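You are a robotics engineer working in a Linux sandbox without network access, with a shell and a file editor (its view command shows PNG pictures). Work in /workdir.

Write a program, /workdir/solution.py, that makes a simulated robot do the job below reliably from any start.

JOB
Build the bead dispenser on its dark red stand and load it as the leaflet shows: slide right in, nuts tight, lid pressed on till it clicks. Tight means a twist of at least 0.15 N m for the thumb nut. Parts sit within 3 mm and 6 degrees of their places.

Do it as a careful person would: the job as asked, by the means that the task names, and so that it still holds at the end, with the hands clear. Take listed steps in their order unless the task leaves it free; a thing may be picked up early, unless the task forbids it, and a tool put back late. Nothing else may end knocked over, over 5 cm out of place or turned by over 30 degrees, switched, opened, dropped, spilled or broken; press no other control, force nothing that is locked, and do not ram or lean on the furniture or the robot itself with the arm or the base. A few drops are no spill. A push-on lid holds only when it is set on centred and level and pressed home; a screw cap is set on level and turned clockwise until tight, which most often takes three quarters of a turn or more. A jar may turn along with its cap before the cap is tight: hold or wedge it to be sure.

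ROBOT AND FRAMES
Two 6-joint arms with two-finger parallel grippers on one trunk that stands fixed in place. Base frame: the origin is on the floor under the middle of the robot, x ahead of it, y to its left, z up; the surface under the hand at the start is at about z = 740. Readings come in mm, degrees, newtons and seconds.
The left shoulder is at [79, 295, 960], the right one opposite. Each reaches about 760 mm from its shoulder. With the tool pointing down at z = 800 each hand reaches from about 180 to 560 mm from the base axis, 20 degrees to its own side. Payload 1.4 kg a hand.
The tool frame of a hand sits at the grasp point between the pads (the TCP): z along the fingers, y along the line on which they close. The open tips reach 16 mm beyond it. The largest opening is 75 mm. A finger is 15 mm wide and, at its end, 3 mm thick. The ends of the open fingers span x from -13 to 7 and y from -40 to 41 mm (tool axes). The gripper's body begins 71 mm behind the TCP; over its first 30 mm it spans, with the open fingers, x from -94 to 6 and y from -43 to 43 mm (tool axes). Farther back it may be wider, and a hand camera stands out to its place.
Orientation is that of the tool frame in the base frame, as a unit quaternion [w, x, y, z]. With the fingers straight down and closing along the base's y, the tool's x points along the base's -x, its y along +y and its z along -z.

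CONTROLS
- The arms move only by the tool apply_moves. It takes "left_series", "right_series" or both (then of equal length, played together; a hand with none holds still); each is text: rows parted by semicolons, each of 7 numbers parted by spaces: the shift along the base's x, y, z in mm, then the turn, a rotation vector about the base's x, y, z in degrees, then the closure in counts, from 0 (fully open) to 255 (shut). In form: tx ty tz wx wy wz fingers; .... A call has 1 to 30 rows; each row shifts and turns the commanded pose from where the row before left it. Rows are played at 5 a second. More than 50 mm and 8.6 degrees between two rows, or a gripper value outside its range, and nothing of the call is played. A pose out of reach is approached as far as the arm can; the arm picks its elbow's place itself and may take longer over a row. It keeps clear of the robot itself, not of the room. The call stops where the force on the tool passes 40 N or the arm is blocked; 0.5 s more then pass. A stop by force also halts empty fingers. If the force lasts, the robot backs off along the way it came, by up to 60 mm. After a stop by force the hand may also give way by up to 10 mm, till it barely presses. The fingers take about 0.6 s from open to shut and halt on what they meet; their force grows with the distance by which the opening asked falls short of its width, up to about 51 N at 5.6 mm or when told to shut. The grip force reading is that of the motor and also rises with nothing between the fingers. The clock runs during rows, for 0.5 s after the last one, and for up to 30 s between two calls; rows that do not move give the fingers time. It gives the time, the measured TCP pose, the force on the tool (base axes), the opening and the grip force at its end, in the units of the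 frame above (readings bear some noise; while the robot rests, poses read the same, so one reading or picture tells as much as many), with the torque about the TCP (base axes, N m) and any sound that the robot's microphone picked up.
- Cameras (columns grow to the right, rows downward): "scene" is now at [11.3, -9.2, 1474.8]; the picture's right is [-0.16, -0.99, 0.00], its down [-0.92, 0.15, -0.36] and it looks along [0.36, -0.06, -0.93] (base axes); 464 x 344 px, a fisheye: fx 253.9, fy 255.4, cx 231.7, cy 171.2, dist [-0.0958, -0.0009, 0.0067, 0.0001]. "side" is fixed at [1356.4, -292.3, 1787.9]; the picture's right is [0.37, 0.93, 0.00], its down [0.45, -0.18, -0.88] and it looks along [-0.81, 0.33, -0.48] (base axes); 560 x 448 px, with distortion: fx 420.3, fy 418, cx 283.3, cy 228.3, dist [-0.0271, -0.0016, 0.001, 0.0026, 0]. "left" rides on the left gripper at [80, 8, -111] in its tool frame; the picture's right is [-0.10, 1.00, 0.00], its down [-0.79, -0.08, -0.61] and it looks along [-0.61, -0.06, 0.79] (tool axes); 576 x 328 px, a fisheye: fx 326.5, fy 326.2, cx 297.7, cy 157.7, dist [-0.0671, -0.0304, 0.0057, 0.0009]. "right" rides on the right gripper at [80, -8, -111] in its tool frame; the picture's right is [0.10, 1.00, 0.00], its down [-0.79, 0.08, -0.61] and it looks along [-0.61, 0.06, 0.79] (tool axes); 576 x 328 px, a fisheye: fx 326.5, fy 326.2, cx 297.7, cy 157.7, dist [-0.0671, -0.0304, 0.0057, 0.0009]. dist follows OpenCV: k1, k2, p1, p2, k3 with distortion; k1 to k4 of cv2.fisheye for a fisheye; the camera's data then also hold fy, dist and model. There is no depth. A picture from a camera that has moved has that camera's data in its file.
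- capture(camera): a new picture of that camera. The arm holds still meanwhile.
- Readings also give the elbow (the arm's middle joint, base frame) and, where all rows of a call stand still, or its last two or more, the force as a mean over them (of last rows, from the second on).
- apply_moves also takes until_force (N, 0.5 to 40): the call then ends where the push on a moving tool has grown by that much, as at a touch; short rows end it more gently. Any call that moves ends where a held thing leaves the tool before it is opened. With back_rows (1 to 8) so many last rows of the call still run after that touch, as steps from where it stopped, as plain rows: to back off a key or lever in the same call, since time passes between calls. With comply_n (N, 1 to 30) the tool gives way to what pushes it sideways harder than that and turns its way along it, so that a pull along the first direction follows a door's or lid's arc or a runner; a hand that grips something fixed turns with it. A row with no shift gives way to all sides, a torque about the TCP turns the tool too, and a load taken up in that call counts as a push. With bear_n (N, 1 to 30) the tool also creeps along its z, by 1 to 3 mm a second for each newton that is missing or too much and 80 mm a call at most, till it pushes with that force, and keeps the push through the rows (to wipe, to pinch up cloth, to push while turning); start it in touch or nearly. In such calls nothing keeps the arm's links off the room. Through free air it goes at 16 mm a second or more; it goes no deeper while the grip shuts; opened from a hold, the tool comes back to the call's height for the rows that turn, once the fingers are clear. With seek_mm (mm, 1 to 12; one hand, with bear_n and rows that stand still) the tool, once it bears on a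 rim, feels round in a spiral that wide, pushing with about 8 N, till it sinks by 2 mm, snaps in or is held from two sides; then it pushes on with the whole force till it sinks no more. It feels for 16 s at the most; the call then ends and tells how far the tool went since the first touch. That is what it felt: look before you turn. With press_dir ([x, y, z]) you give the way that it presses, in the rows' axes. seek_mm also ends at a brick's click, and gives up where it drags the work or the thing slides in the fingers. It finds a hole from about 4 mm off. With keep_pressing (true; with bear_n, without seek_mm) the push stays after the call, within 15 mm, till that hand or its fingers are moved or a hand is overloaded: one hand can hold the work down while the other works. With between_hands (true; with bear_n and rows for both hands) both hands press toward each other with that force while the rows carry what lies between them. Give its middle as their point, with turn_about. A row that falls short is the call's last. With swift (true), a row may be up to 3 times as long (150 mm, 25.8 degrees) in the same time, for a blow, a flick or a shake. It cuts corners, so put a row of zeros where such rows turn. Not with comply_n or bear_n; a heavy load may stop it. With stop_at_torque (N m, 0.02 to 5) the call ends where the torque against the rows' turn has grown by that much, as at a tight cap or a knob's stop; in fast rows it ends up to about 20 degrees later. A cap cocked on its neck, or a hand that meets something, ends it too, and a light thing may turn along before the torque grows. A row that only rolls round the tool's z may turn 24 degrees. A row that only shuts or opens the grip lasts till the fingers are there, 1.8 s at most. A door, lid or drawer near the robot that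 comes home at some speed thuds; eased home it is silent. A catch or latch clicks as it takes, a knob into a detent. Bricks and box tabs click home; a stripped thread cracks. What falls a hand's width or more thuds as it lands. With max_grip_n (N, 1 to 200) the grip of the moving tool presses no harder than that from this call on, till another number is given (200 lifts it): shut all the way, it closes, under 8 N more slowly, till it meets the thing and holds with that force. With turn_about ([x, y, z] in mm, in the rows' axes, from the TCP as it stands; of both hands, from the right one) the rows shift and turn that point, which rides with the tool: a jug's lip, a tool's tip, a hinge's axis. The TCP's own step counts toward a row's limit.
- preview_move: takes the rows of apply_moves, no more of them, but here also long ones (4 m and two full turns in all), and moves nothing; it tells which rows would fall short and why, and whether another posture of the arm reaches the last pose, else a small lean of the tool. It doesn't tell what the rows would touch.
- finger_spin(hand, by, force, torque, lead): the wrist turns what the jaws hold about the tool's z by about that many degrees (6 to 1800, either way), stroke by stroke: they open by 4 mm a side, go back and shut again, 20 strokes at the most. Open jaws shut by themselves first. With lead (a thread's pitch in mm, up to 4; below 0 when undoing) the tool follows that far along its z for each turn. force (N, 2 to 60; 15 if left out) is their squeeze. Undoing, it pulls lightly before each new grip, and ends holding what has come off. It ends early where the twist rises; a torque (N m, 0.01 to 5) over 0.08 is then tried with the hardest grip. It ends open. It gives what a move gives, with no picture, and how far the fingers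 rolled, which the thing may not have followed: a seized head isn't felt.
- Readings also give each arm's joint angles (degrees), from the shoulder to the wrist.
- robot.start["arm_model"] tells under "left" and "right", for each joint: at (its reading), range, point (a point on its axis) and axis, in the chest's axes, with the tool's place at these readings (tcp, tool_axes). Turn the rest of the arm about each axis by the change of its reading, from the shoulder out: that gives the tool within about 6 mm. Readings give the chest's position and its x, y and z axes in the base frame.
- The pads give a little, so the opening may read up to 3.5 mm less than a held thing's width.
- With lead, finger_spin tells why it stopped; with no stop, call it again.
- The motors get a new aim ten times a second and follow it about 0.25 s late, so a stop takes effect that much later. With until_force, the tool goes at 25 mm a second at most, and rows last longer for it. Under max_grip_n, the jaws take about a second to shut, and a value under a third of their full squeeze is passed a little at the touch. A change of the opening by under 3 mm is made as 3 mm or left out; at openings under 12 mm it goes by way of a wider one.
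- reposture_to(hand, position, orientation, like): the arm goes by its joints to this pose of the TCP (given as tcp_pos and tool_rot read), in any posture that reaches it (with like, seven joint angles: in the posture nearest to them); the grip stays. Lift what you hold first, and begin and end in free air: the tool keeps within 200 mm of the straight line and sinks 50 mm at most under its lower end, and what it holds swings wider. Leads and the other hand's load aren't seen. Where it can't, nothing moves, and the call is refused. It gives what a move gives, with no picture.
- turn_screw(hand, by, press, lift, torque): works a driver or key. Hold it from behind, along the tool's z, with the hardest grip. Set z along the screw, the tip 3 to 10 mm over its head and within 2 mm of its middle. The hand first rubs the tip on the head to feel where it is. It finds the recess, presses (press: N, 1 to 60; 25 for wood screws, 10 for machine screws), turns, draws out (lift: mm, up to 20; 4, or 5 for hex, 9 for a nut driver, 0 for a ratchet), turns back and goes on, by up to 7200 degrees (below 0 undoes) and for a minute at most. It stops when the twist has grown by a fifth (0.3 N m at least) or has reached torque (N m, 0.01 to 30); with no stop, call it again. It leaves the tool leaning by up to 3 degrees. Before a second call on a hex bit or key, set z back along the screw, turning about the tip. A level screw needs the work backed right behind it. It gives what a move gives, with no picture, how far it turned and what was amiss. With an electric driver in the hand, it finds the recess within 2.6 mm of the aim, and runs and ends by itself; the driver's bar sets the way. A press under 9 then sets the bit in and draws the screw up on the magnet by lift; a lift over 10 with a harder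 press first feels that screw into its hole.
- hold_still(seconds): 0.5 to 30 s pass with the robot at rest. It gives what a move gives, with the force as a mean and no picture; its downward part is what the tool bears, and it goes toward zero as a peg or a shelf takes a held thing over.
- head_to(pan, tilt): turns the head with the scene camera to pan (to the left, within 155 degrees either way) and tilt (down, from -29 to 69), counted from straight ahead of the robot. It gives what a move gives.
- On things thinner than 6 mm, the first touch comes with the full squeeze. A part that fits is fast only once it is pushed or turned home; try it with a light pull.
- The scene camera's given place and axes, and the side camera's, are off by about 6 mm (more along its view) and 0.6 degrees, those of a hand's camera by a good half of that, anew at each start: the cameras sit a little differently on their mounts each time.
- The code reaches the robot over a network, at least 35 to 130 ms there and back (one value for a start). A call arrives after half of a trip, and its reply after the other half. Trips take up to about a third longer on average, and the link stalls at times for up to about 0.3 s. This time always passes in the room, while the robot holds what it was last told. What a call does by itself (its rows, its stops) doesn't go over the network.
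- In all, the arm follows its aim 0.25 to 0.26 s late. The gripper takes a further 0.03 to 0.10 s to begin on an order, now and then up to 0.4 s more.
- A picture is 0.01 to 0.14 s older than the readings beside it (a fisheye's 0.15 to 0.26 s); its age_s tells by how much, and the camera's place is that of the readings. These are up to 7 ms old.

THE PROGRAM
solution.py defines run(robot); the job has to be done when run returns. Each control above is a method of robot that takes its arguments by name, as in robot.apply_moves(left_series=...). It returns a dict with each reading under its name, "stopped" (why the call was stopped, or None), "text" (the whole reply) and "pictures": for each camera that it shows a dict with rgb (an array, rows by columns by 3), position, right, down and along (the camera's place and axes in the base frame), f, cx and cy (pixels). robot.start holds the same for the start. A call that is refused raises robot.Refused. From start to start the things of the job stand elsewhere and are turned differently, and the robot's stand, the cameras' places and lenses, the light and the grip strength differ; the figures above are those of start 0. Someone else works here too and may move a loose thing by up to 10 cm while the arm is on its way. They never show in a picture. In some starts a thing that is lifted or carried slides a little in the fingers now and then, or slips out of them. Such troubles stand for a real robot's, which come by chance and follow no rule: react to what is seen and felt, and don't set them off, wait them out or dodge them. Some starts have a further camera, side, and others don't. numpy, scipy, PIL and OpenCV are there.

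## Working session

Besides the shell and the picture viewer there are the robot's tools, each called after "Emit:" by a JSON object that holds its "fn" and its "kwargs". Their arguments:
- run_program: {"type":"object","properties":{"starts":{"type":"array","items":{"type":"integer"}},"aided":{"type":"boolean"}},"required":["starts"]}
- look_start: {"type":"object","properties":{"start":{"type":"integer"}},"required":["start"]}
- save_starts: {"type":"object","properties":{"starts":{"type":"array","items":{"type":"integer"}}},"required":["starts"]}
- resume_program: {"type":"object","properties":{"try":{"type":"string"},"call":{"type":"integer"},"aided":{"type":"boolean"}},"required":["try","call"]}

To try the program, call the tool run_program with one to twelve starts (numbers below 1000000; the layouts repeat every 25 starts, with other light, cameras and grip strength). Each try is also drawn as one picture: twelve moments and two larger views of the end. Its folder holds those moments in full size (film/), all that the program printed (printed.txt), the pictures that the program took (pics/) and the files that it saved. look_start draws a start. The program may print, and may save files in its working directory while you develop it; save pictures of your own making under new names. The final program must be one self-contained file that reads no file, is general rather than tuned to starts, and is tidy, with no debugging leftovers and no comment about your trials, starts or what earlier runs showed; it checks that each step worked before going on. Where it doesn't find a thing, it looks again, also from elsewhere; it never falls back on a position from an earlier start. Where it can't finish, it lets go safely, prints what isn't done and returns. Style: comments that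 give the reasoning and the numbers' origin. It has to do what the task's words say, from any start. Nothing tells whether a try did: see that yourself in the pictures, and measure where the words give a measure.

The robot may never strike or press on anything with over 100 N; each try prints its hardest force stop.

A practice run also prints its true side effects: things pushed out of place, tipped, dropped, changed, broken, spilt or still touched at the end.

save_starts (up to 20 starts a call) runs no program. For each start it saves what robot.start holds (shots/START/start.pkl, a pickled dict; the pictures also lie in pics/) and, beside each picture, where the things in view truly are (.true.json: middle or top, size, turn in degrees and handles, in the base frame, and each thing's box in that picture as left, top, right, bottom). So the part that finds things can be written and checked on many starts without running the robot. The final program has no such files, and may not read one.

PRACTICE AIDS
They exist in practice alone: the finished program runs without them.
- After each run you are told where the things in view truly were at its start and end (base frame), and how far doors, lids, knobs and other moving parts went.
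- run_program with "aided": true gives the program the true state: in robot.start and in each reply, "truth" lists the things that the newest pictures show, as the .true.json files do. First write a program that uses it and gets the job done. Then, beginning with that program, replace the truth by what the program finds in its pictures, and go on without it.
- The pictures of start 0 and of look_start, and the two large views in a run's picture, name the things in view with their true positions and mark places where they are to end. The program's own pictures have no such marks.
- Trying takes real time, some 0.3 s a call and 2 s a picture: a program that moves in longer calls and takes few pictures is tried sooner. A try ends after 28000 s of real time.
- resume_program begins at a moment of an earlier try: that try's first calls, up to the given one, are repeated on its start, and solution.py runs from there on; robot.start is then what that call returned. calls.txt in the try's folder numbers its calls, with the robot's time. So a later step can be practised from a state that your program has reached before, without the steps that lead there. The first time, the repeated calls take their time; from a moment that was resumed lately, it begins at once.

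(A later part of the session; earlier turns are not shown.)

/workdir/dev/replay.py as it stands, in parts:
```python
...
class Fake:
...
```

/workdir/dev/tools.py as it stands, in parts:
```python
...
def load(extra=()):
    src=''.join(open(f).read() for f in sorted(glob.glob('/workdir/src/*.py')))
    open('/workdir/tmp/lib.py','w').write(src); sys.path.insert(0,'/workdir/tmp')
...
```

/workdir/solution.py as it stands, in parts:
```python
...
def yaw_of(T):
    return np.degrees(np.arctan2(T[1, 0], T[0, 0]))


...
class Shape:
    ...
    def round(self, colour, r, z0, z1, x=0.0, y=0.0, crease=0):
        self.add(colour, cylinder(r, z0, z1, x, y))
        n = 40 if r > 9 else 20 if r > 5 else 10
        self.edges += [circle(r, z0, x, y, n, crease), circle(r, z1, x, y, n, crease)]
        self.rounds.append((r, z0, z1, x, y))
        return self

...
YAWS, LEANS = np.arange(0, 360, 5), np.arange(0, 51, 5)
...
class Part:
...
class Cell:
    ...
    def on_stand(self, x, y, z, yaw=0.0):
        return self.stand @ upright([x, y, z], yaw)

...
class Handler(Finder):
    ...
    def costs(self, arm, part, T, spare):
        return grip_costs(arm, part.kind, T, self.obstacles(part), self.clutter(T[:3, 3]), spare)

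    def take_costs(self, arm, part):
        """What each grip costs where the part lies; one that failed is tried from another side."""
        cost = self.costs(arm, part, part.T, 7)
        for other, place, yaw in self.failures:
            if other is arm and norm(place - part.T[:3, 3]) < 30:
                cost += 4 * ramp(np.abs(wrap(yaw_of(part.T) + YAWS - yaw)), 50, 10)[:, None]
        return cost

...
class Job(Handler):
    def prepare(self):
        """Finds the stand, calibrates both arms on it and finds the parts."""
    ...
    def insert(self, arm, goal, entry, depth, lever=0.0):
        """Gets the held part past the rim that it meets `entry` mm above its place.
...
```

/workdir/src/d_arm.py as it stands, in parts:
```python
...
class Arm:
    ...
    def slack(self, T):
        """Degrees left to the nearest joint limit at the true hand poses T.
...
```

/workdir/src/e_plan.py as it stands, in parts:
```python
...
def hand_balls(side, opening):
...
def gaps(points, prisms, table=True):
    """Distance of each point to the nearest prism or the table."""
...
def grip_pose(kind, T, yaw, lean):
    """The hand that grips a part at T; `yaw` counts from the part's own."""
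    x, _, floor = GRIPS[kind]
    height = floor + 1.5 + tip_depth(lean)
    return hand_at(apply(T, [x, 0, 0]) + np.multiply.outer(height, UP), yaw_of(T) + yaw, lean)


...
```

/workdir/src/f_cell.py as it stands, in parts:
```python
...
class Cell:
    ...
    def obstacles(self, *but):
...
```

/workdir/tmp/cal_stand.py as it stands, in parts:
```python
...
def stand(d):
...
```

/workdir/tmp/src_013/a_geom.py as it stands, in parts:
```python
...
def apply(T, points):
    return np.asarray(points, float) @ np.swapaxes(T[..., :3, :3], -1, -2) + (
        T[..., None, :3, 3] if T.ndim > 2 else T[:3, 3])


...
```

```bash
cd /workdir; cat tmp/plans.py; cat dev/wrap.py dev/main.py; cat src/c_vision.py; ls runs
```

```text
"""plans.py RUN.. : plan costs for the parts as found in those runs, with the current source."""
import sys; sys.path.insert(0,'/workdir/dev')
from replay import *
new=types.ModuleType('new'); exec(open('/workdir/solution.py').read(),new.__dict__)
for run in sys.argv[1:]:
    m=types.ModuleType('sol'); exec(compile(open(run+'/solution.py').read(),'sol','exec'),m.__dict__)
    fake=Fake(pickle.load(open(run+'/log.pkl','rb'))); m.time=types.SimpleNamespace(sleep=lambda t:0,process_time=lambda:0)
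    j=m.Job(fake)
    with contextlib.redirect_stdout(io.StringIO()): j.prepare()
    J=new.Job(fake); J.stand=j.stand; J.bare=j.bare; J.parts=[new.Part(p.kind,p.T) for p in j.parts]
    for s in J.arms: J.arms[s].errors=j.arms[s].errors
    G={'slide':[J.on_stand(22,0,60)],'cover':[J.on_stand(0,0,81.7,y) for y in (0,180)],'nut':[J.on_stand(45,28,87.7)],'cup':[J.on_stand(*new.RING,4)],'tube':[J.on_stand(0,0,87.7)],'bead':[J.on_stand(0,0,172)],'lid':[J.on_stand(0,0,164)]}
    print(run)
    for k,g in G.items():
        for p in [p for p in J.parts if p.kind==k]:
            a,b=J.plan(p,g),J.plan_aside(p,g)
            print('  ',k,p.T[:3,3].round(),round(a.cost,1),a.arm and a.arm.side,a.lean,a.yaw,'| aside',round(b.cost,1),b.arm and (b.arm.side,b.goal[:2,3].round()))
            J.parts.remove(p)


# ---- dev harness
import pickle, os, time, traceback
np.set_printoptions(precision=2,suppress=True,linewidth=170)
class Logged:
    def __init__(s,robot,replay=None):
        s._r=robot; s.Refused=robot.Refused; s.start=robot.start; s.log=[('start',{},s._pack(robot.start))]; s.truth=robot.start.get('truth')
    def _pack(s,r):
        r=dict(r)
        if 'pictures' in r:
            r['pictures']={k:dict(p,rgb=cv2.imencode('.png',p['rgb'])[1].tobytes()) for k,p in r['pictures'].items()}
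        return r
    def __getattr__(s,name):
        def call(**kw):
            try: r=getattr(s._r,name)(**kw)
            except s.Refused as e:
                s.log.append((name,kw,('refused',str(e)))); print('REFUSED',name,e); raise
            s.log.append((name,kw,s._pack(r)))
            if 'truth' in r: s.truth=r['truth']
            return r
        return call
    def note(s,k,v): s.log.append(('note',k,v))
    def save(s): pickle.dump(s.log,open('log.pkl','wb'))

KIND={'dispenser slide':'slide','dispenser cover':'cover','dispenser tube':'tube','catch cup':'cup','gumball bead':'bead','thumb nut':'nut','dispenser lid':'lid','bead rest':'rest'}
HH={'nut':7,'tube':41,'lid':6.5,'cup':9.3,'cover':10.4,'slide':18.5,'bead':9.7}
def _true_error(c,part):
    """believed minus true in the stand frame (needs the stand's true place from tmp/true_stands.json), then true tilt"""
    R=c.robot
    if not R.truth: return ''
    import json
    TS=json.load(open('/workdir/tmp/true_stands.json'))
    t=min(TS,key=lambda t:norm(np.subtract(t[:2],c.stand[:2,3])))
    if norm(np.subtract(t[:2],c.stand[:2,3]))>22: return ''
    S=upright([*t[:2],TABLE],t[2]); P=apply(inv(c.stand)@part.T,[0,0,HH[part.kind]])
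    L=[(P-apply(inv(S),t['centre']),t['tilt']) for t in R.truth if KIND.get(t['name'])==part.kind]
    if not L: return ''
    e,tilt=min(L,key=lambda e:norm(e[0])); return f'TRUE {e.round(1)} tilt {tilt}'
Handler.true_error=_true_error
_run=run
def run(robot):
    import contextlib,sys
    cv2.setNumThreads(1)
    R=Logged(robot)
    with open('out.txt','w',buffering=1) as f, contextlib.redirect_stdout(sys.stdout if type(robot).__name__=='Fake' else f):
        try: _run(R)
        except Exception: traceback.print_exc(file=sys.stdout)
        print('cpu',time.process_time())
    R.save()


# -------------------------------------------------------------------- vision

def first_hits(rays, solids):
    """Which solid each unit ray from the origin meets first (-1: none), and how far off."""
    planes = np.float32(solids.swapaxes(0, 1))
    slope = (planes[..., :3].reshape(-1, 3) @ np.float32(rays.T)).reshape(*planes.shape[:2], -1)
    t = -planes[..., 3:] / (slope + 1e-12)
    enter = (t * (slope < 0)).max(0)
    distance = np.where(enter < np.where(slope < 0, np.inf, t).min(0), enter, np.inf)
    nearest = distance.min(0)
    return np.where(np.isfinite(nearest), distance.argmin(0), -1), nearest


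def sample(image, uv, how=cv2.INTER_LINEAR):
    uv = uv.astype(np.float32)
    return cv2.remap(image, uv[..., 0], uv[..., 1], how, borderMode=cv2.BORDER_REPLICATE)


class Lens:
    """The fisheye model of the head and hand cameras, in camera axes."""

    def __init__(self, picture):
        self.f = np.array([picture["f"], picture.get("fy", picture["f"])])
        self.centre = np.array([picture["cx"], picture["cy"]])
        self.k = np.r_[np.asarray(picture.get("dist", [0] * 4), float)[3::-1], 1.0]
        self.size = np.array(picture["rgb"].shape[1::-1])

    def project(self, points):
        r = np.maximum(norm(points[..., :2]), 1e-9)
        angle = np.minimum(np.arctan2(r, points[..., 2]), 1.25)
        scale = angle * np.polyval(self.k, angle ** 2) / r
        return self.centre + self.f * points[..., :2] * scale[..., None]

    def rays(self, uv):
        xy = (uv - self.centre) / self.f
        angle = d = np.maximum(norm(xy), 1e-9)
        for _ in range(10):
            angle = np.minimum(d / np.polyval(self.k, angle ** 2), 1.3)
        return np.concatenate([xy * (np.sin(angle) / d)[..., None], np.cos(angle)[..., None]], -1)

    def coarse_rays(self):
        return self.rays(np.stack(np.meshgrid(*[np.arange(0.0, n, 4) for n in self.size]), -1))

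    def shows(self, points, border=4):
        # Beyond 58 degrees off the axis the lens is dark and smeared.
        uv = self.project(points)
        return (((uv > border) & (uv < self.size - 1 - border)).all(-1)
                & (points[..., 2] > np.cos(np.radians(58)) * norm(points)))


def camera_pose(picture):
    u, _, v = np.linalg.svd(np.array([picture["right"], picture["down"], picture["along"]]).T)
    return pose(picture["position"], u @ v)


class Fit:
    """A fitted pose, the share of the outline that was found, and its covariance."""

    def __init__(self, T, score=0.0, count=0, cov=None):
        self.T, self.score, self.count, self.cov = T, score, count, cov


class View:
    """One picture, with its camera's pose and the solids that block its sight."""

    # Brightness, red against green and blue against yellow. Colour counts for
    # more than brightness, so that shadows make weaker edges than things do.
    MIX = np.array([[0.33, 0.33, 0.33], [0.9, -0.9, 0], [-0.45, -0.45, 0.9]], np.float32)

    def __init__(self, picture, T, hand=None, opening=0.0):
        self.lens, self.T, self.hand, self.opening = Lens(picture), T, hand, opening
        rgb = cv2.GaussianBlur(picture["rgb"].astype(np.float32) / 255, (0, 0), 0.6)
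        self.mixed = rgb @ self.MIX.T
        hue, saturation, value = cv2.split(cv2.cvtColor(rgb, cv2.COLOR_RGB2HSV))
        self.vivid = saturation * value / (value + 0.04)

        def tint(middle, half, pale, full):
            return ramp(np.abs(wrap(hue - middle)), half + 10, half) * ramp(self.vivid, pale, full)

        # How much each pixel looks like each colour. Hues hold under any light;
        # glare only makes things paler. Brass, white and clear things have no map.
        self.looks = np.zeros((HAND + 1,) + hue.shape, np.float32)
        self.looks[RED] = tint(351, 13, 0.2, 0.42)
        self.looks[WOOD] = tint(38, 16, 0.12, 0.32)
        self.looks[PURPLE] = tint(278, 24, 0.08, 0.26)
        # The catch cup's green has a hue near 150, that of the capsule cups near 130.
        self.looks[GREEN] = tint(150, 30, 0.2, 0.42) * ramp(hue, 122, 146)
        self.looks[DARK] = -np.log(self.mixed[..., 0] + 0.05) / 0.8

    def move_to(self, T):
        """Takes T as the camera's pose; the hand goes along."""
        if self.hand is not None:
            self.hand = T @ inv(self.T) @ self.hand
        self.T = T

    def surroundings(self, others=()):
        """Solids in camera axes, and colours, of the hand and of (shape, pose) pairs."""
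        solids, colours = [np.zeros((0, FACETS + 2, 4))], []
        if self.hand is not None:
            solids.append(hand_solids(self.opening) @ inv(self.hand) @ self.T)
            colours += [HAND] * len(solids[-1])
        for shape, T in others:
            local = inv(T) @ self.T
            _, own, own_colours = shape.seen_from(local[:3, 3])
            solids.append(own @ local)
            colours += own_colours
        return np.concatenate(solids), colours

    def scene(self, shape, T, around):
        """A shape's edges (own frame); all solids (camera axes), its own first;
        their colours, with that of the void at the end; and which are its own."""
        local = inv(T) @ self.T
        edges, solids, colours = shape.seen_from(local[:3, 3])
        own = np.arange(len(colours) + len(around[1]) + 1) < len(colours)
        return edges, np.concatenate([solids @ local, around[0]]), np.array(colours + around[1] + [NOTHING]), own

    def in_picture(self, edges, T):
        """Pixels and pixel normals of edge samples."""
        local = inv(self.T) @ T
        uv = self.lens.project(apply(local, edges[:, :3]))
        along = self.lens.project(apply(local, edges[:, :3] + 0.5 * edges[:, 3:6])) - uv
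        return uv, along[:, ::-1] * [1, -1] / (norm(along)[:, None] + 1e-9)

    def visible_edges(self, shape, T, around):
        """The edge samples in sight, and the colours due on their two sides."""
        edges, solids, colours, own = self.scene(shape, T, around)
        points = apply(inv(self.T) @ T, edges[:, :3])
        keep = self.lens.shows(points)
        edges, points = edges[keep], points[keep]
        uv, normal = self.in_picture(edges, T)
        rays = self.lens.rays(np.concatenate([uv - 0.6 * normal, uv + 0.6 * normal]))
        hit, distance = (a.reshape(2, -1) for a in first_hits(rays, solids))
        sides, covered = colours[hit], distance < norm(points) - 2.5
        # In sight: one side at least lies open, and nothing else is in front on either.
        keep = ~covered.all(0) & ~(covered & ~own[hit]).any(0) & (sides != HAND).all(0)
        keep &= (sides[0] != sides[1]) | (edges[:, 6] > 0)
        return edges[keep], sides[:, keep]

    def find_edges(self, uv, normal, sides, spread):
        """Offset along its normal, in pixels, of the likeliest edge; and its weight."""
        reach = np.ceil(2.5 * spread + 3)
        steps = np.arange(-reach, reach + 0.1, 0.5)
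        grid = uv[:, None] + steps[:, None] * normal[:, None]
        along = 1.2 * (normal[:, ::-1] * [1, -1])[:, None]
        profile = sum(sample(self.mixed, grid + k * along, cv2.INTER_CUBIC) for k in (-1, 0, 1)) / 3
        strength = norm(profile[:, 6:-2] - profile[:, 2:-6])
        strength /= 0.7 * profile[..., 0].mean(1, keepdims=True) + 0.15
        # An edge is likelier where the expected colours lie on the expected sides.
        agree = np.zeros_like(strength)
        for colour in set(sides.ravel()) - {NOTHING, WHITE, CLEAR, BRASS}:
            look = sample(self.looks[colour], grid)
            sign = (sides[1] == colour).astype(float) - (sides[0] == colour)
            agree += sign[:, None] * (look[:, 8:] - look[:, :-8])
        plain = (sides[0] == sides[1]) | np.isin(sides, (WHITE, CLEAR, BRASS)).any(0)
        agree = np.clip(2 * agree + np.where(plain, 0.7, 0.25)[:, None], 0, 1)
        steps, inner = steps[5:-5], strength[:, 1:-1]
        peak = (inner >= strength[:, :-2]) & (inner > strength[:, 2:])
        merit = peak * ramp(inner, 0.02, 0.4) ** 0.5 * agree[:, 1:-1] * np.exp(-0.5 * (steps / spread) ** 2)
        i, j = np.arange(len(uv)), merit.argmax(1)
        a, b, c = strength[i, j], strength[i, j + 1], strength[i, j + 2]
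        weight = ramp(b, 0.03, 0.12) * agree[i, j + 1] * (merit[i, j] > 0)
        offset = steps[j] + 0.25 * (a - c) / np.minimum(a - 2 * b + c, -1e-6)
        return np.where(weight > 0, offset, 0), weight

    def fit(self, shape, T0, doubt, others=(), spread=4.0, centre=None):
        """Fits a shape's outline, starting at the pose T0.

        `doubt` gives the standard deviations of T0 along and about the base
        axes (turning about `centre`), or its covariance; `spread` is the likely
        error in pixels.
        """
        centre = T0[:3, 3] if centre is None else centre
        around, prior = self.surroundings(others), np.linalg.inv(doubt if np.ndim(doubt) > 1 else np.diag(np.square(doubt)))
        x, T = np.zeros(6), T0
        spreads = [s for s in (16, 11, 8, 5.5, 4, 3, 2) if s <= spread] + [1.5, 1.2, 1.0]
        for k, s in enumerate(spreads):
            if k % 3 == 0 or k == len(spreads) - 1:
                edges, sides = self.visible_edges(shape, T, around)
            if len(edges) < 8:
                return Fit(T0)
            uv, normal = self.in_picture(edges, T)
            offset, weight = self.find_edges(uv, normal, sides, s)
            points, to_camera = apply(T, edges[:, :3]), inv(self.T)
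            moves = [np.broadcast_to(a, points.shape) for a in np.eye(3)]
            moves += [np.cross(np.radians(a), points - centre - x[:3]) for a in np.eye(3)]
            J = np.stack([((self.lens.project(apply(to_camera, points + 0.01 * m)) - uv) * normal).sum(1)
                          for m in moves], 1) / 0.01
            step = np.zeros(6)
            for k in range(5):
                # Cauchy weights let stray edges fade; a sample is good to about s pixels.
                w = weight / (1 + ((offset - J @ step) / ((0.5 if k else 2) * s)) ** 2) / s ** 2
                H = J.T @ (J * w[:, None]) + prior
                step = np.linalg.solve(H, J.T @ (w * offset) - prior @ x)
            x = x + step
            T = twist(x, centre) @ T0
        score = (weight * (np.abs(offset - J @ step) < 0.9)).mean()
        return Fit(T, score, len(edges), np.linalg.inv(H))

    def fit_around(self, shape, T0, doubt, shifts, others=(), spread=4.0, centre=None):
        """The best of the fits that start `shifts` mm to either side across the line of sight."""
        best = Fit(T0)
        for a, b in sorted(itertools.product(shifts, shifts), key=norm):
            start = shifted(T0, self.T[:3, :2] @ [a, b])
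            found = self.fit(shape, start, doubt, others, spread, centre)
            if found.score * found.count ** 0.5 > 1.03 * best.score * best.count ** 0.5:
                best = found
            if best.score > 0.8:
                break
        return best

    def colour_match(self, shape, T, colour, others=()):
        """How much the shape's visible area looks like `colour`, how much the band
        around it does, and which share of the area is in sight."""
        edges, solids, colours, own = self.scene(shape, T, self.surroundings(others))
        uv = self.lens.project(apply(inv(self.T) @ T, edges[:, :3]))
        low, high = uv.min(0), uv.max(0)
        pad = 0.12 * (high - low).max() + 2
        grid = np.stack(np.meshgrid(*np.linspace(low - pad, high + pad, 26).T), -1)
        rays = self.lens.rays(grid.reshape(-1, 2))
        alone = first_hits(rays, solids[own[:-1]])[0]
        hit, shown = first_hits(rays, solids)[0], self.lens.shows(rays, 1)
        look = sample(self.looks[colour], grid).ravel()
        inside = shown & own[hit] & (colours[hit] == colour)
        outside = shown & (alone < 0) & ~np.isin(colours[hit], (colour, HAND))
        return (look[inside].sum() / max(inside.sum(), 1), look[outside].sum() / max(outside.sum(), 1),
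                inside.sum() / max((colours[alone] == colour).sum(), 1))

    def expected(self, others):
        """The colour that known things give every fourth pixel; HAND also beyond the lens's rim."""
        solids, colours = self.surroundings(others)
        rays = self.lens.coarse_rays()
        hit = np.array([first_hits(row, solids)[0] for row in rays])
        return np.where(self.lens.shows(rays, 1), np.array(colours + [NOTHING])[hit], HAND)

    def at(self, image, points, shrunk=1):
        """One of the view's images, read where the points show."""
        return sample(image, self.lens.project(apply(inv(self.T), points))[None] / shrunk)[0]

    def on_level(self, uv, z):
        """Where the pixels' rays meet the level z."""
        rays = self.lens.rays(np.asarray(uv, float)) @ self.T[:3, :3].T
        return self.T[:3, 3] + rays * ((z - self.T[2, 3]) / np.minimum(rays[..., 2:], -1e-3))
002_start1
003_start1
004_start1
005_start1
006_start1
006_start2
006_start3
007_start14
007_start17
007_start6
008_start14
008_start17
008_start5
008_start6
009_start13
009_start14
009_start17
010_start12
010_start13
010_start14
010_start17
011_start12
011_start14
011_start17
012_start0
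012_start14
012_start2
012_start3
012_start4
012_start5
012_start8
012_start9
013_start12
013_start14
013_start17
013_start3
013_start5
014_start17
015_start0
015_start14
015_start17
015_start2
015_start3
015_start5
```

```bash
cd /workdir; cat > tmp/p2.py <<'E'
import sys; sys.path.insert(0,'/workdir/dev')
from replay import *
new=types.ModuleType('new'); exec(open('/workdir/solution.py').read(),new.__dict__)
run=sys.argv[1]
m=types.ModuleType('sol'); exec(compile(open(run+'/solution.py').read(),'sol','exec'),m.__dict__)
fake=Fake(pickle.load(open(run+'/log.pkl','rb'))); m.time=types.SimpleNamespace(sleep=lambda t:0,process_time=lambda:0)
j=m.Job(fake)
with contextlib.redirect_stdout(io.StringIO()): j.prepare()
J=new.Job(fake); J.stand=j.stand; J.bare=j.bare; J.parts=[new.Part(p.kind,p.T) for p in j.parts if p.kind in('bead','rest','lid')]
for s in J.arms: J.arms[s].errors=j.arms[s].errors
print(J.stand[:3,3],new.yaw_of(J.stand))
for p in J.parts:
    print(p.kind,p.T[:3,3])
    if p.kind=='bead':
      for a in J.arms.values():
        t=J.take_costs(a,p); put=J.costs(a,p,J.on_stand(0,0,172),4)
        i,k=np.unravel_index(t.argmin(),t.shape)
        print(a.side,t.min(),new.YAWS[i],new.LEANS[k],put.min())
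        if np.isfinite(t.min()):
            print(t[:,0].round(1))
E
python3 tmp/p2.py runs/015_start17; grep -E "TAKE bead" runs/015_start17/out.txt
```

```text
[ 422.4  -371.04  740.  ] -134.14519357656178
rest [ 231.48 -450.2   738.23]
bead [ 229.13 -372.13  739.9 ]
left inf 0 0 inf
right 28.947653919075705 195 0 0.0
[ inf  inf  inf  inf  inf  inf  inf  inf  inf  inf  inf  inf  inf  inf  inf  inf  inf  inf  inf  inf  inf  inf  inf  inf  inf  inf  inf  inf  inf  inf  inf  inf  inf
  inf  inf  inf  inf  inf  inf 28.9  inf  inf  inf  inf  inf  inf  inf  inf  inf  inf  inf  inf  inf  inf  inf  inf  inf  inf  inf  inf  inf  inf  inf  inf  inf  inf
  inf  inf  inf  inf  inf  inf]
bead [ 160.22 -511.12  739.76]
left inf 0 0 inf
right 22.14766096473041 10 0 0.0
[ inf 28.4 22.1  inf  inf  inf  inf  inf  inf  inf  inf  inf  inf  inf  inf  inf  inf  inf  inf  inf  inf  inf  inf  inf  inf  inf  inf  inf  inf  inf  inf  inf  inf
  inf  inf  inf  inf  inf  inf  inf  inf  inf  inf  inf  inf  inf  inf  inf  inf  inf  inf  inf  inf  inf  inf  inf  inf  inf  inf  inf  inf  inf  inf  inf  inf  inf
  inf  inf  inf  inf  inf  inf]
lid [ 275.01 -504.55  741.51]
bead [ 303.35 -408.5   740.33]
left inf 0 0 inf
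right 1.6438971671731402 150 15 0.0
[ 3.7  4.2  inf  inf  inf  inf  inf  inf  inf  inf  inf  inf  inf  inf  inf  inf  inf  inf  inf  inf  inf  inf  inf  inf  inf  inf  inf  inf  inf  inf  inf  inf  inf
  inf  inf  inf  inf  inf  inf  inf  inf  inf  inf  inf  inf  inf  inf  inf  inf  inf  inf  inf  inf  inf  inf  inf  inf  inf  inf  inf  inf  inf  inf  inf  inf  inf
  inf  inf  inf  inf 23.5  3.4]
TAKE bead right 3.9 0 85 [ 229.13 -372.13  739.9 ]
TAKE bead right 4.3 0 355 [ 303.35 -408.5   740.33]
TAKE bead right 6.0 0 25 [ 160.22 -511.12  739.76]
```

```bash
cd /workdir; grep -n -A14 "TAKE bead" runs/015_start17/out.txt | cut -c1-200; cat dev/stops.py; cat dev/paths.py
```

```text
285:TAKE bead right 3.9 0 85 [ 229.13 -372.13  739.9 ]
286-  refit 1.0 1.0 36 [ 3.5  -0.09  0.78  0.    0.   -0.  ]
287-  refit 1.0 1.0 36 [ 0.21 -0.41 -0.74  0.   -0.   -0.  ]
288-  refit 0.89 0.89 36 [-0.17  0.15  0.16 -0.   -0.    0.  ]
289-  closed 18.6 [ 0.64 -0.13 -0.59]
290-   held 0.89 19 [ 0.77 -0.86  0.76 -0.   -0.   -0.  ] anchor 0.98 46
291-   held 1.0 19 [-0.   -0.03  0.03 -0.    0.   -0.  ] anchor 0.86 135
292-   held 1.0 19 [-0.01  0.02  0.   -0.    0.   -0.  ] anchor 0.84 140
293-  mouth 0.72 66 [ 0.35  0.56 -0.19]
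294-   held 0.96 19 [ 0.05 -0.02  0.01 -0.   -0.    0.  ] anchor 0.84 145
295-  line [ 0.81  0.23  0.82  0.01 -0.15 -0.01] TRUE [-1.1 -0.4 -0.6] tilt 4
296-  left tube 0.78 97 [ 1.01 -0.36 -0.46 -0.47 -0.72 -0.  ] TRUE [-0.8  0.4  0.2] tilt 0
297-STEP bead 2 29.9
298:TAKE bead right 4.3 0 355 [ 303.35 -408.5   740.33]
299-  refit 1.0 1.0 36 [-2.25 -6.2  10.91  0.01 -0.    0.  ]
300-  refit 1.0 1.0 36 [ 0.34 -0.5   1.22  0.    0.    0.  ]
301-  refit 1.0 1.0 36 [ 0.31  0.33 -0.07 -0.    0.    0.  ]
302-  refit 1.0 1.0 36 [ 0.09  0.06 -0.01 -0.    0.    0.  ]
303-  closed 18.6 [-0.8   0.41  0.18]
304-   held 1.0 18 [-1.36 -1.17  1.18 -0.    0.   -0.  ] anchor 0.74 84
305-   held 1.0 18 [-0.03 -0.05  0.03  0.   -0.    0.  ] anchor 0.89 140
306-   held 1.0 18 [-0.01 -0.   -0.    0.   -0.    0.  ] anchor 0.88 145
307-  mouth 0.73 65 [ 0.25  0.44 -0.13]
308-   held 0.93 18 [ 0.   -0.01 -0.    0.   -0.    0.  ] anchor 0.84 144
309-  line [ 0.73  0.14  0.05 -0.16  0.02  0.09] TRUE [-1.5 -1.1  0.3] tilt 4
310-  left tube 0.75 94 [ 0.83 -0.33 -0.39 -0.23 -0.3  -0.  ] TRUE [-0.  -0.2  0.3] tilt 0
311-  PILE right 0 0.0 0.0
312-STEP bead 3 29.9
313:TAKE bead right 6.0 0 25 [ 160.22 -511.12  739.76]
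314-  refit 1.0 1.0 36 [-0.5  -1.64  1.51  0.   -0.    0.  ]
315-  refit 0.96 0.96 36 [-0.22  0.05  0.63  0.   -0.    0.  ]
316-  refit 0.93 0.93 36 [-0.    0.19  0.23 -0.   -0.    0.  ]
317-  closed 18.6 [ 0.03 -0.94 -0.4 ]
318-   held 1.0 19 [-0.29 -0.72  0.5  -0.    0.   -0.  ] anchor 0.0 0
319-   held 1.0 19 [-0.03 -0.06  0.03 -0.    0.    0.  ] anchor 0.88 124
320-   held 1.0 19 [-0.01  0.01 -0.02 -0.    0.    0.  ] anchor 0.88 126
321-  mouth 0.77 65 [ 0.44 -0.05 -0.13]
322-   held 0.93 19 [ 0.03 -0.01 -0.01 -0.    0.    0.  ] anchor 0.81 126
323-  line [ 1.76  0.79 -0.11 -0.14 -0.04 -0.2 ] TRUE [-1.1 -0.4  1.1] tilt 7
324-   held 0.93 19 [-0.   -0.   -0.01 -0.    0.   -0.  ] anchor 0.81 126
325-  line [ 1.75  0.84 -0.15 -0.15 -0.03 -0.22] TRUE [-1.1 -0.4  1. ] tilt 7
326-   held 0.93 19 [ 0.03 -0.02 -0.   -0.    0.   -0.  ] anchor 0.82 126
327-  line [ 1.94  0.73 -0.78 -0.1   0.06 -0.23] TRUE [-1.2 -0.2  1.4] tilt 7
import sys,pickle,re
L=[e for e in pickle.load(open(sys.argv[1]+'/log.pkl','rb')) if e[0]!='note']
lo,hi=(int(sys.argv[2]),int(sys.argv[3])) if len(sys.argv)>2 else (0,len(L))
for i,e in enumerate(L):
    if not lo<=i<=hi or i==0: continue
    if isinstance(e[2],tuple): print(i,e[2]); continue
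    r=e[2]; x=[l for l in r['text'].split('\n') if not l.startswith(('left','right','chest','head','clock','stops so far','picture'))]
    if e[0]=='apply_moves' and (x or len(sys.argv)>4):
        s='left' if 'left_series' in e[1] else 'right'
        print(i,s[0],e[1][s+'_series'].count(';')+1,r[s+'_tcp_pos'],r[s+'_joint angles'],r[s+'_force'],' | '.join(x)[:260])
"""paths.py RUN calls : clearance along the commanded rows of those calls, by ball."""
import sys; sys.path.insert(0,'/workdir/dev')
from replay import *
run=sys.argv[1]; calls=[int(c) for c in sys.argv[2].split(',')]
src=open(run+'/solution.py').read()
m=types.ModuleType('sol'); exec(compile(src,'sol','exec'),m.__dict__)
fake=Fake(pickle.load(open(run+'/log.pkl','rb'))); fake.L=fake.L[:max(calls)+2]
m.time=types.SimpleNamespace(sleep=lambda t:0,process_time=lambda:0)
J=[None]; init=m.Cell.__init__
def i2(s,r): J[0]=s; init(s,r)
m.Cell.__init__=i2
play=m.Arm.play
def p2(s,aims,**k):
    if fake.i+1 in calls:
        j=J[0]; balls=j.balls(s); P=j.obstacles(); print('CALL',fake.i+1,file=sys.stderr)
        for A in aims:
            H=s.local@s.model(m.joints(s.side,A)); pts=m.apply(H,balls[:,:3]); g=m.gaps(pts,P)-balls[:,3]; k_=g.argmin()
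            print(' ',H[:3,3].round(),m.joints(s.side,A).round(),'gap',round(g.min()),'ball',balls[k_],pts[k_].round(),file=sys.stderr)
    return play(s,aims,**k)
m.Arm.play=p2; os.chdir('/tmp')
try:
    with contextlib.redirect_stdout(io.StringIO()): m.run(fake)
except End as e: print(e)
```

```bash
cd /workdir; ls runs/015_start17 runs/015_start17/film; cat dev/replay.py dev/hook.py dev/pics.py
```

```text
runs/015_start17:
calls.txt
film
film.png
log.pkl
out.txt
pics
printed.txt
solution.py

runs/015_start17/film:
00_0s.png
01_35s.png
02_86s.png
03_130s.png
04_180s.png
05_261s.png
06_412s.png
07_566s.png
08_739s.png
09_867s.png
10_1017s.png
11_1157s.png
import os; os.environ["OPENBLAS_NUM_THREADS"]="1"
"""replay.py RUN [--src FILE] : re-runs a logged try offline; collects views with their fits in VIEWS."""
import sys,pickle,types,io,contextlib,os,numpy as np,cv2
np.set_printoptions(precision=2,suppress=True,linewidth=170)
def unpack(r):
    r=dict(r)
    if 'pictures' in r: r['pictures']={k:dict(p,rgb=cv2.imdecode(np.frombuffer(p['rgb'],np.uint8),1)) for k,p in r['pictures'].items()}
    return r
class End(BaseException): pass
class Fake:
    class Refused(Exception): pass
    def __init__(s,log): s.L=[e for e in log if e[0]!='note']; s.start=unpack(s.L[0][2]); s.i=0
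    def __getattr__(s,name):
        def call(**kw):
            s.i+=1
            if s.i>=len(s.L): raise End('log ends')
            n,k,r=s.L[s.i]
            if n!=name: raise End(f'diverged at call {s.i}: {name} vs {n}')
            if isinstance(r,tuple): raise s.Refused(r[1])
            return unpack(r)
        return call
def replay(run,src=None,quiet=True,upto=None):
    m=types.ModuleType('sol'); exec(compile(open(src or run+'/solution.py').read(),'sol','exec'),m.__dict__)
    fake=Fake(pickle.load(open(run+'/log.pkl','rb')))
    if upto: fake.L=fake.L[:upto+1]
    m.time=types.SimpleNamespace(sleep=lambda t:0,time=__import__('time').time,process_time=__import__('time').process_time)
    rec={}; init=m.View.__init__; fit=m.View.fit; cur=[None]
    def init2(s,picture,*a,**k): init(s,picture,*a,**k); s.call=fake.i; rec[fake.i]=dict(picture=picture,fits=[],T=s.T,hand=s.hand,opening=s.opening)
    def fit2(s,shape,T0,doubt,others=(),*a,**k):
        f=fit(s,shape,T0,doubt,others,*a,**k); rec[s.call]['fits'].append((shape,T0,f,list(others),s.T,s.hand)); return f
    m.View.__init__=init2; m.View.fit=fit2; cwd=os.getcwd(); os.chdir('/tmp')
    try:
        with contextlib.redirect_stdout(io.StringIO() if quiet else sys.stdout): m.run(fake)
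    except End as e: print(e)
    os.chdir(cwd); m.View.__init__=init; m.View.fit=fit
    return m,rec,fake
def overlay(m,r,call,s=1.5,minscore=0.0):
    v=m.View(r['picture'],r['T'],r['hand'],r['opening']); im=cv2.resize(r['picture']['rgb'][...,::-1],None,fx=s,fy=s,interpolation=cv2.INTER_CUBIC).copy()
    last={}
    for e in r['fits']:
        k=(id(e[0]),tuple(np.round(e[2].T[:2,3]/25))) if e[0].ball or len(e[0].solids)<4 else id(e[0])
        if k not in last or e[2].score*e[2].count**.5>=.95*last[k][2].score*last[k][2].count**.5: last[k]=e
    txt=str(call)
    for n,(shape,T0,f,others,T,hand) in enumerate(last.values()):
        if f.score<minscore: continue
        v.T,v.hand=T,hand; E,_=v.visible_edges(shape,f.T,getattr(v,'blockers',getattr(v,'surroundings',0))(others)); col=[(0,255,0),(255,255,0),(0,0,255),(255,0,255),(0,160,255)][n%5]
        if len(E):
            for u in v.in_picture(E,f.T)[0]: cv2.circle(im,tuple(np.round((u+.5)*s-.5).astype(int)),1,col,-1)
        txt+=f' | {f.score:.2f}/{f.count}'
    if r['hand'] is not None: im=cv2.rotate(im,cv2.ROTATE_180).copy()
    cv2.putText(im,txt,(3,14),0,.45,(0,0,0),3);cv2.putText(im,txt,(3,14),0,.45,(0,255,255),1); return im
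def grid(ims,cols,out='/workdir/tmp/m.png'):
    h=max(i.shape[0] for i in ims);w=max(i.shape[1] for i in ims);rows=(len(ims)+cols-1)//cols
    M=np.zeros((rows*h,cols*w,3),np.uint8)
    for k,i in enumerate(ims): r,c=divmod(k,cols);M[r*h:r*h+i.shape[0],c*w:c*w+i.shape[1]]=i
    cv2.imwrite(out,M)
if __name__=='__main__':
    # replay.py run scale cols idx,idx,... (indices into the list of pictures; a:b ranges)
    m,rec,f=replay(sys.argv[1]); calls=sorted(rec); print(calls); pick=[]
    for t in sys.argv[4].split(','):
        if ':' in t: a,b=t.split(':'); pick+=calls[int(a) if a else None:int(b) if b else None]
        elif t[0]=='c': pick.append(int(t[1:]))
        else: pick.append(calls[int(t)])
    grid([overlay(m,rec[c],c,float(sys.argv[2])) for c in pick],int(sys.argv[3]))
"""hooked(run, upto, after): replays and calls after(m, job, arm, call, aims, options) after each play."""
import sys; sys.path.insert(0,'/workdir/dev')
from replay import *
def hooked(run,upto,after):
    m=types.ModuleType('sol'); exec(compile(open(run+'/solution.py').read(),'sol','exec'),m.__dict__)
    fake=Fake(pickle.load(open(run+'/log.pkl','rb'))); fake.L=fake.L[:upto+1]
    m.time=types.SimpleNamespace(sleep=lambda t:0,process_time=lambda:0)
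    J=[None]; init=m.Cell.__init__
    def i2(s,r): J[0]=s; init(s,r)
    m.Cell.__init__=i2; play=m.Arm.play; out=sys.stdout
    def p2(s,aims,**k):
        r=play(s,aims,**k)
        with contextlib.redirect_stdout(out): after(m,J[0],s,fake.i,aims,k)
        return r
    m.Arm.play=p2; cwd=os.getcwd(); os.chdir('/tmp')
    try:
        with contextlib.redirect_stdout(io.StringIO()): m.run(fake)
    except End as e: print(e)
    os.chdir(cwd); return m,J[0]
"""pics.py RUN : lists captures; pics.py RUN scale cols c1,c2.. shows raw pictures (no replay)."""
import sys,pickle,cv2,numpy as np
sys.path.insert(0,'/workdir/dev')
from replay import grid
L=[e for e in pickle.load(open(sys.argv[1]+'/log.pkl','rb')) if e[0]!='note']
if len(sys.argv)==2:
    print(' '.join(f"{i}{e[1]['camera'][0]}@{e[2]['clock']:.0f}" if 'clock' in e[2] else f"{i}{e[1]['camera'][0]}" for i,e in enumerate(L) if e[0]=='capture')); sys.exit()
ims=[]
for c in sys.argv[4].split(','):
    e=L[int(c)]; k,p=next(iter(e[2]['pictures'].items())); im=cv2.imdecode(np.frombuffer(p['rgb'],np.uint8),1)[...,::-1]
    if k!='scene': im=cv2.rotate(im,cv2.ROTATE_180)
    if len(sys.argv)>5: x0,x1,y0,y1=map(int,sys.argv[5].split(',')); im=im[y0:y1,x0:x1]
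    s=float(sys.argv[2]); im=cv2.resize(im,None,fx=s,fy=s,interpolation=cv2.INTER_CUBIC).copy(); cv2.putText(im,c,(3,14),0,.5,(0,255,255),1); ims.append(im)
grid(ims,int(sys.argv[3]))
```

```bash
cd /workdir; cat >> tmp/p2.py <<'E'
a=J.arms['right']
for p,yaw in zip([p for p in J.parts if p.kind=='bead'],(85,25,355)):
    H=new.grip_pose('bead',p.T,yaw,0); b=new.hand_balls('right',34); pts=new.apply(H,b[:,:3])
    g=new.gaps(pts,J.obstacles()[:1],table=False)-b[:,3]; k=g.argsort()[:3]
    print(p.T[:3,3],new.yaw_of(p.T)+yaw,a.slack(H),[(b[i],pts[i].round(),g[i].round(1)) for i in k])
E
python3 tmp/p2.py runs/015_start17 | tail -3; python3 - <<'E'
import json,glob
for s in range(20):
    t=json.load(open(glob.glob(f'/workdir/shots/{s}/pics/*scene*.true.json')[0]))
    if s==0: print(t if isinstance(t,dict) else t[:2])
    break
E
```

```text
[ 229.13 -372.13  739.9 ] -49.14519357779551 3.731892426491536 [(array([  83.,   -8., -123.,   22.]), array([ 169., -315.,  875.]), np.float64(-33.2)), (array([  55.,    0., -133.,   18.]), array([ 193., -331.,  885.]), np.float64(-4.8)), (array([ -4., -36., -88.,  10.]), array([ 205., -399.,  840.]), np.float64(14.5))]
[ 160.22 -511.12  739.76] -109.14519357881272 3.9412944939565384 [(array([  83.,   -8., -123.,   22.]), array([ 180., -430.,  875.]), np.float64(-14.9)), (array([  55.,    0., -133.,   18.]), array([ 178., -459.,  885.]), np.float64(18.2)), (array([  25.,    0., -138.,   18.]), array([ 168., -487.,  890.]), np.float64(46.5))]
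[ 303.35 -408.5   740.33] 220.8548064271793 7.164667928392873 [(array([-84., -36., -88.,  10.]), array([ 216., -436.,  840.]), np.float64(28.6)), (array([ -84.,  -36., -123.,   10.]), array([ 216., -436.,  875.]), np.float64(28.6)), (array([-85., -27., -68.,  10.]), array([ 221., -444.,  820.]), np.float64(36.3))]
{'time_s': 0.0, 'things': [{'name': 'dispenser slide', 'centre': [442.0, 407.0, 759.0], 'size': [135.0, 34.0, 37.0], 'yaw': 124.0, 'tilt': 0, 'foot_top_z': [740.0, 777.0], 'box': [86, 132, 117, 165]}, {'name': 'dispenser cover', 'centre': [325.0, 229.0, 750.0], 'size': [116.0, 80.0, 21.0], 'yaw': 39.0, 'tilt': 0, 'foot_top_z': [740.0, 761.0], 'box': [127, 153, 165, 192]}, {'name': 'dispenser tube', 'centre': [521.0, -235.0, 781.0], 'size': [40.0, 40.0, 82.0], 'yaw': -3.0, 'tilt': 0, 'foot_top_z': [740.0, 822.0], 'box': [268, 84, 282, 105]}, {'name': 'catch cup', 'centre': [602.0, 75.0, 749.0], 'size': [44.0, 44.0, 19.0], 'yaw': -167.0, 'tilt': 0, 'foot_top_z': [740.0, 759.0], 'box': [179, 88, 191, 95]}, {'name': 'gumball bead', 'centre': [285.0, 23.0, 762.0], 'size': [20.0, 20.0, 20.0], 'yaw': -120.0, 'tilt': 0, 'foot_top_z': [752.0, 772.0]}, {'name': 'gumball bead', 'centre': [341.0, -69.0, 750.0], 'size': [20.0, 20.0, 20.0], 'yaw': 127.0, 'tilt': 0, 'foot_top_z': [740.0, 760.0]}, {'name': 'gumball bead', 'centre': [283.0, -83.0, 762.0], 'size': [20.0, 20.0, 20.0], 'yaw': 18.0, 'tilt': 3, 'foot_top_z': [751.0, 773.0]}, {'name': 'thumb nut', 'centre': [478.0, 250.0, 747.0], 'size': [22.0, 22.0, 14.0], 'yaw': -168.0, 'tilt': 0, 'foot_top_z': [740.0, 754.0]}, {'name': 'thumb nut', 'centre': [426.0, 177.0, 747.0], 'size': [22.0, 22.0, 14.0], 'yaw': -3.0, 'tilt': 0, 'foot_top_z': [740.0, 754.0]}, {'name': 'dispenser lid', 'centre': [453.0, -178.0, 746.0], 'size': [42.0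, 42.0, 13.0], 'yaw': -28.0, 'tilt': 0, 'foot_top_z': [740.0, 753.0]}, {'name': 'bead rest', 'centre': [302.0, -35.0, 747.0], 'size': [150.0, 50.0, 15.0], 'yaw': -93.0, 'tilt': 0, 'foot_top_z': [740.0, 755.0], 'box': [202, 155, 252, 176]}, {'name': 'capsule cup', 'centre': [530.0, -325.0, 754.0], 'size': [44.0, 44.0, 28.0], 'yaw': -90.0, 'tilt': 0, 'foot_top_z': [740.0, 768.0], 'box': [289, 90, 301, 102]}]}
```

View /workdir/runs/015_start17/film/10_1017s.png

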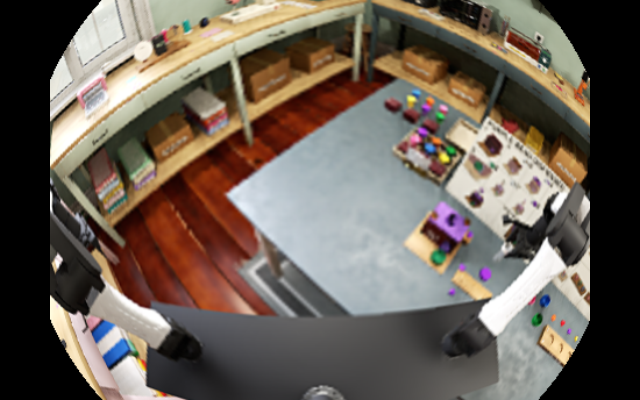

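```bash
cd /workdir; cat > tmp/slips.py <<'E'
import sys,pickle,glob,gc
for run in sys.argv[1:]:
    try: L=[e for e in pickle.load(open(run+'/log.pkl','rb')) if e[0]!='note']
    except Exception as e: continue
    last=None
    for i,e in enumerate(L):
        if i==0 or isinstance(e[2],tuple) or e[0]!='apply_moves': continue
        s='left' if 'left_series' in e[1] else 'right'; r=e[2]
        if 'max_grip_n' in e[1]: last=(i,r['clock'],r[s+'_tcp_pos'],r[s+'_opening'],sum('max_grip_n' in x[1] for x in L[1:i+1]))
        if 'left the tool' in (r['stopped'] or ''): print(run,'grip',last,'| lost',i,r['clock'],r[s+'_tcp_pos'],[l for l in r['text'].split('\n') if 'sound' in l or 'heard' in l])
    del L; gc.collect()
E
python3 tmp/slips.py runs/0*
```

```text
runs/010_start12 grip None | lost 187 357.9 [528.2, 85.4, 854.6] []
runs/011_start12 grip None | lost 33 63.3 [483.9, 177.7, 908.0] ['heard: thud']
runs/013_start14 grip (47, 117.3, [301.9, 403.6, 778.6], 14.7, 1) | lost 50 121.9 [383.1, 320.6, 886.3] []
runs/013_start14 grip (63, 140.7, [412.7, 426.9, 779.9], 14.7, 2) | lost 66 144.7 [454.7, 376.6, 879.5] []
runs/015_start14 grip (47, 116.3, [300.2, 403.0, 778.5], 14.7, 1) | lost 50 120.0 [316.1, 396.0, 871.2] []
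runs/015_start14 grip (242, 474.9, [530.6, 28.7, 852.0], 20.5, 25) | lost 243 477.8 [541.4, 29.4, 860.9] []
runs/015_start14 grip (258, 517.3, [529.4, 27.7, 852.0], 20.5, 29) | lost 259 521.5 [538.4, 27.4, 861.2] []
runs/015_start14 grip (295, 598.6, [528.8, 27.0, 852.1], 21.1, 36) | lost 296 603.4 [538.6, 27.2, 860.8] []
runs/015_start14 grip (323, 674.1, [528.9, 27.5, 851.9], 21.1, 43) | lost 324 678.6 [538.0, 26.4, 860.0] []
runs/015_start14 grip (347, 738.0, [528.8, 27.3, 852.4], 21.1, 49) | lost 348 741.2 [540.8, 26.9, 860.6] []
runs/015_start14 grip (400, 863.8, [529.5, 27.9, 852.7], 21.1, 60) | lost 401 867.0 [541.3, 27.8, 860.1] []
runs/015_start14 grip (444, 973.4, [529.9, 27.5, 852.4], 20.8, 71) | lost 445 976.7 [538.7, 28.7, 859.5] []
runs/015_start14 grip (448, 981.4, [529.7, 27.7, 851.9], 20.8, 72) | lost 449 984.3 [539.7, 28.6, 858.5] []
runs/015_start14 grip (468, 1031.6, [529.3, 27.6, 851.5], 20.8, 77) | lost 469 1034.6 [538.7, 29.1, 859.5] []
runs/015_start14 grip (476, 1051.4, [530.1, 28.4, 850.9], 20.8, 79) | lost 477 1054.9 [542.2, 27.4, 859.8] []
runs/015_start14 grip (516, 1160.9, [529.7, 27.7, 852.4], 21.1, 89) | lost 517 1163.6 [539.3, 29.5, 858.9] []
runs/015_start14 grip (520, 1168.3, [529.9, 27.7, 851.9], 21.1, 90) | lost 521 1171.4 [541.3, 28.2, 860.7] []
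runs/015_start17 grip (286, 550.6, [401.6, -424.4, 849.1], 21.1, 36) | lost 287 554.7 [402.5, -445.7, 845.5] []
runs/015_start2 grip (330, 618.1, [632.1, -69.0, 849.7], 19.7, 37) | lost 331 622.6 [635.1, -60.0, 858.4] []
runs/015_start2 grip (387, 736.0, [631.7, -70.1, 850.7], 20.4, 49) | lost 388 738.4 [633.3, -60.1, 856.0] []
runs/015_start2 grip (475, 939.4, [631.5, -69.1, 849.2], 21.0, 71) | lost 476 942.9 [633.3, -60.9, 858.2] []
runs/015_start2 grip (568, 1150.2, [631.5, -70.6, 851.1], 21.1, 92) | lost 569 1154.0 [631.8, -62.7, 856.4] []
runs/015_start2 grip (572, 1158.6, [630.8, -70.8, 851.3], 21.1, 93) | lost 573 1162.0 [632.9, -62.3, 857.9] []
runs/015_start2 grip (596, 1211.7, [630.9, -71.5, 850.9], 21.1, 99) | lost 597 1216.0 [632.5, -61.6, 858.1] []
runs/015_start3 grip (320, 552.3, [576.1, -25.9, 859.7], 21.0, 30) | lost 321 556.9 [585.3, -20.1, 869.3] []
runs/015_start3 grip (324, 561.7, [575.8, -25.8, 860.1], 20.7, 31) | lost 325 565.1 [584.5, -22.9, 871.7] []
runs/015_start3 grip (332, 579.8, [575.1, -25.4, 858.4], 20.4, 33) | lost 333 583.5 [588.3, -21.3, 870.5] []
runs/015_start3 grip (365, 641.9, [576.4, -25.9, 860.2], 19.5, 39) | lost 366 644.2 [586.3, -21.2, 869.7] []
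runs/015_start3 grip (397, 712.7, [576.3, -25.7, 859.3], 19.9, 47) | lost 398 715.5 [586.5, -23.5, 870.5] []
runs/015_start3 grip (429, 779.4, [576.8, -25.6, 859.2], 20.2, 55) | lost 430 781.7 [585.2, -22.1, 868.8] []
runs/015_start3 grip (433, 786.8, [576.8, -25.0, 860.0], 20.0, 56) | lost 434 789.3 [584.9, -22.1, 867.7] []
runs/015_start3 grip (437, 794.1, [576.6, -25.5, 859.4], 20.2, 57) | lost 438 796.8 [586.8, -23.0, 870.7] []
runs/015_start3 grip (469, 868.7, [576.5, -25.3, 858.9], 20.3, 65) | lost 470 873.3 [588.6, -23.2, 868.5] []
runs/015_start3 grip (526, 990.7, [577.1, -25.2, 859.6], 20.7, 77) | lost 527 993.6 [587.2, -22.9, 870.7] []
runs/015_start3 grip (558, 1063.7, [576.0, -26.2, 858.9], 20.9, 85) | lost 559 1066.4 [586.9, -22.7, 870.4] []
runs/015_start3 grip (630, 1234.7, [576.9, -25.3, 860.7], 21.0, 103) | lost 631 1237.4 [586.9, -22.9, 870.4] []
runs/015_start3 grip (814, 1599.7, [524.7, 65.0, 855.0], 20.9, 133) | lost 815 1602.7 [537.5, 63.4, 861.5] []
runs/015_start3 grip (818, 1608.5, [524.5, 65.1, 855.0], 20.9, 134) | lost 819 1612.3 [538.5, 60.6, 863.0] []
runs/015_start3 grip (843, 1659.3, [524.8, 65.0, 856.1], 20.6, 138) | lost 844 1662.6 [541.0, 63.7, 862.5] []
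runs/015_start3 grip (871, 1729.5, [525.2, 65.4, 855.4], 20.2, 145) | lost 872 1732.6 [537.2, 62.8, 861.3] []
runs/015_start3 grip (875, 1738.2, [525.5, 65.6, 855.3], 20.2, 146) | lost 876 1741.9 [539.8, 61.7, 863.0] []
runs/015_start3 grip (891, 1782.1, [524.1, 64.4, 855.2], 19.9, 150) | lost 892 1786.0 [539.0, 61.2, 863.8] []
runs/015_start3 grip (907, 1825.0, [523.7, 64.4, 855.8], 19.7, 154) | lost 908 1828.9 [539.2, 60.5, 863.0] []
runs/015_start3 grip (915, 1845.9, [524.0, 65.0, 854.1], 19.7, 156) | lost 916 1849.4 [537.4, 62.6, 860.8] []
runs/015_start3 grip (923, 1866.3, [525.0, 65.1, 855.4], 19.7, 158) | lost 924 1869.7 [536.5, 62.3, 861.4] []
runs/015_start3 grip (927, 1875.8, [524.9, 65.0, 854.8], 19.7, 159) | lost 928 1879.6 [539.1, 60.7, 862.7] []
runs/015_start3 grip (947, 1930.2, [524.7, 65.5, 854.9], 20.2, 164) | lost 948 1934.7 [538.5, 60.0, 863.0] []
runs/015_start3 grip (955, 1952.1, [524.2, 65.4, 854.4], 20.2, 166) | lost 956 1956.3 [538.6, 59.9, 862.2] []
runs/015_start3 grip (968, 1969.3, [523.6, 64.6, 857.0], 20.2, 167) | lost 969 1973.3 [538.0, 59.7, 863.4] []
runs/015_start3 grip (984, 2013.1, [523.2, 63.9, 855.4], 20.3, 171) | lost 985 2017.3 [537.9, 59.6, 862.5] []
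runs/015_start3 grip (1000, 2058.6, [523.6, 65.0, 855.3], 20.6, 175) | lost 1001 2062.9 [537.6, 59.5, 862.6] []
runs/015_start3 grip (1020, 2113.8, [522.8, 63.8, 855.3], 20.7, 180) | lost 1021 2119.1 [537.3, 58.7, 862.4] []
runs/015_start3 grip (1044, 2181.1, [524.0, 64.3, 855.7], 20.9, 186) | lost 1045 2185.5 [537.0, 58.5, 862.5] []
runs/015_start5 grip (49, 118.9, [333.9, 247.2, 775.8], 14.6, 1) | lost 50 120.3 [334.0, 245.8, 814.6] []
runs/015_start5 grip (466, 682.5, [531.0, -67.0, 851.0], 20.3, 28) | lost 467 686.3 [544.8, -56.0, 858.9] []
runs/015_start5 grip (478, 714.0, [531.0, -67.2, 852.0], 20.0, 31) | lost 479 717.9 [544.2, -55.6, 860.4] []
runs/015_start5 grip (491, 730.1, [530.7, -65.8, 853.3], 20.0, 32) | lost 492 733.8 [542.9, -55.2, 861.6] []
runs/015_start5 grip (519, 800.4, [531.2, -66.7, 852.9], 19.6, 39) | lost 520 804.3 [542.7, -53.6, 860.8] []
runs/015_start5 grip (555, 895.1, [531.1, -67.6, 852.6], 20.2, 48) | lost 556 899.1 [544.2, -56.8, 860.1] []
runs/015_start5 grip (575, 952.4, [531.4, -64.5, 853.1], 20.3, 53) | lost 576 955.0 [539.1, -52.0, 860.0] []
runs/015_start5 grip (612, 1033.8, [531.1, -65.5, 852.7], 20.7, 60) | lost 613 1036.1 [538.9, -54.6, 858.2] []
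runs/015_start5 grip (616, 1040.8, [530.7, -66.4, 852.4], 20.7, 61) | lost 617 1045.5 [544.0, -57.2, 860.6] []
runs/015_start5 grip (636, 1095.4, [530.9, -65.3, 851.6], 20.9, 66) | lost 637 1098.3 [541.1, -51.5, 859.4] []
```

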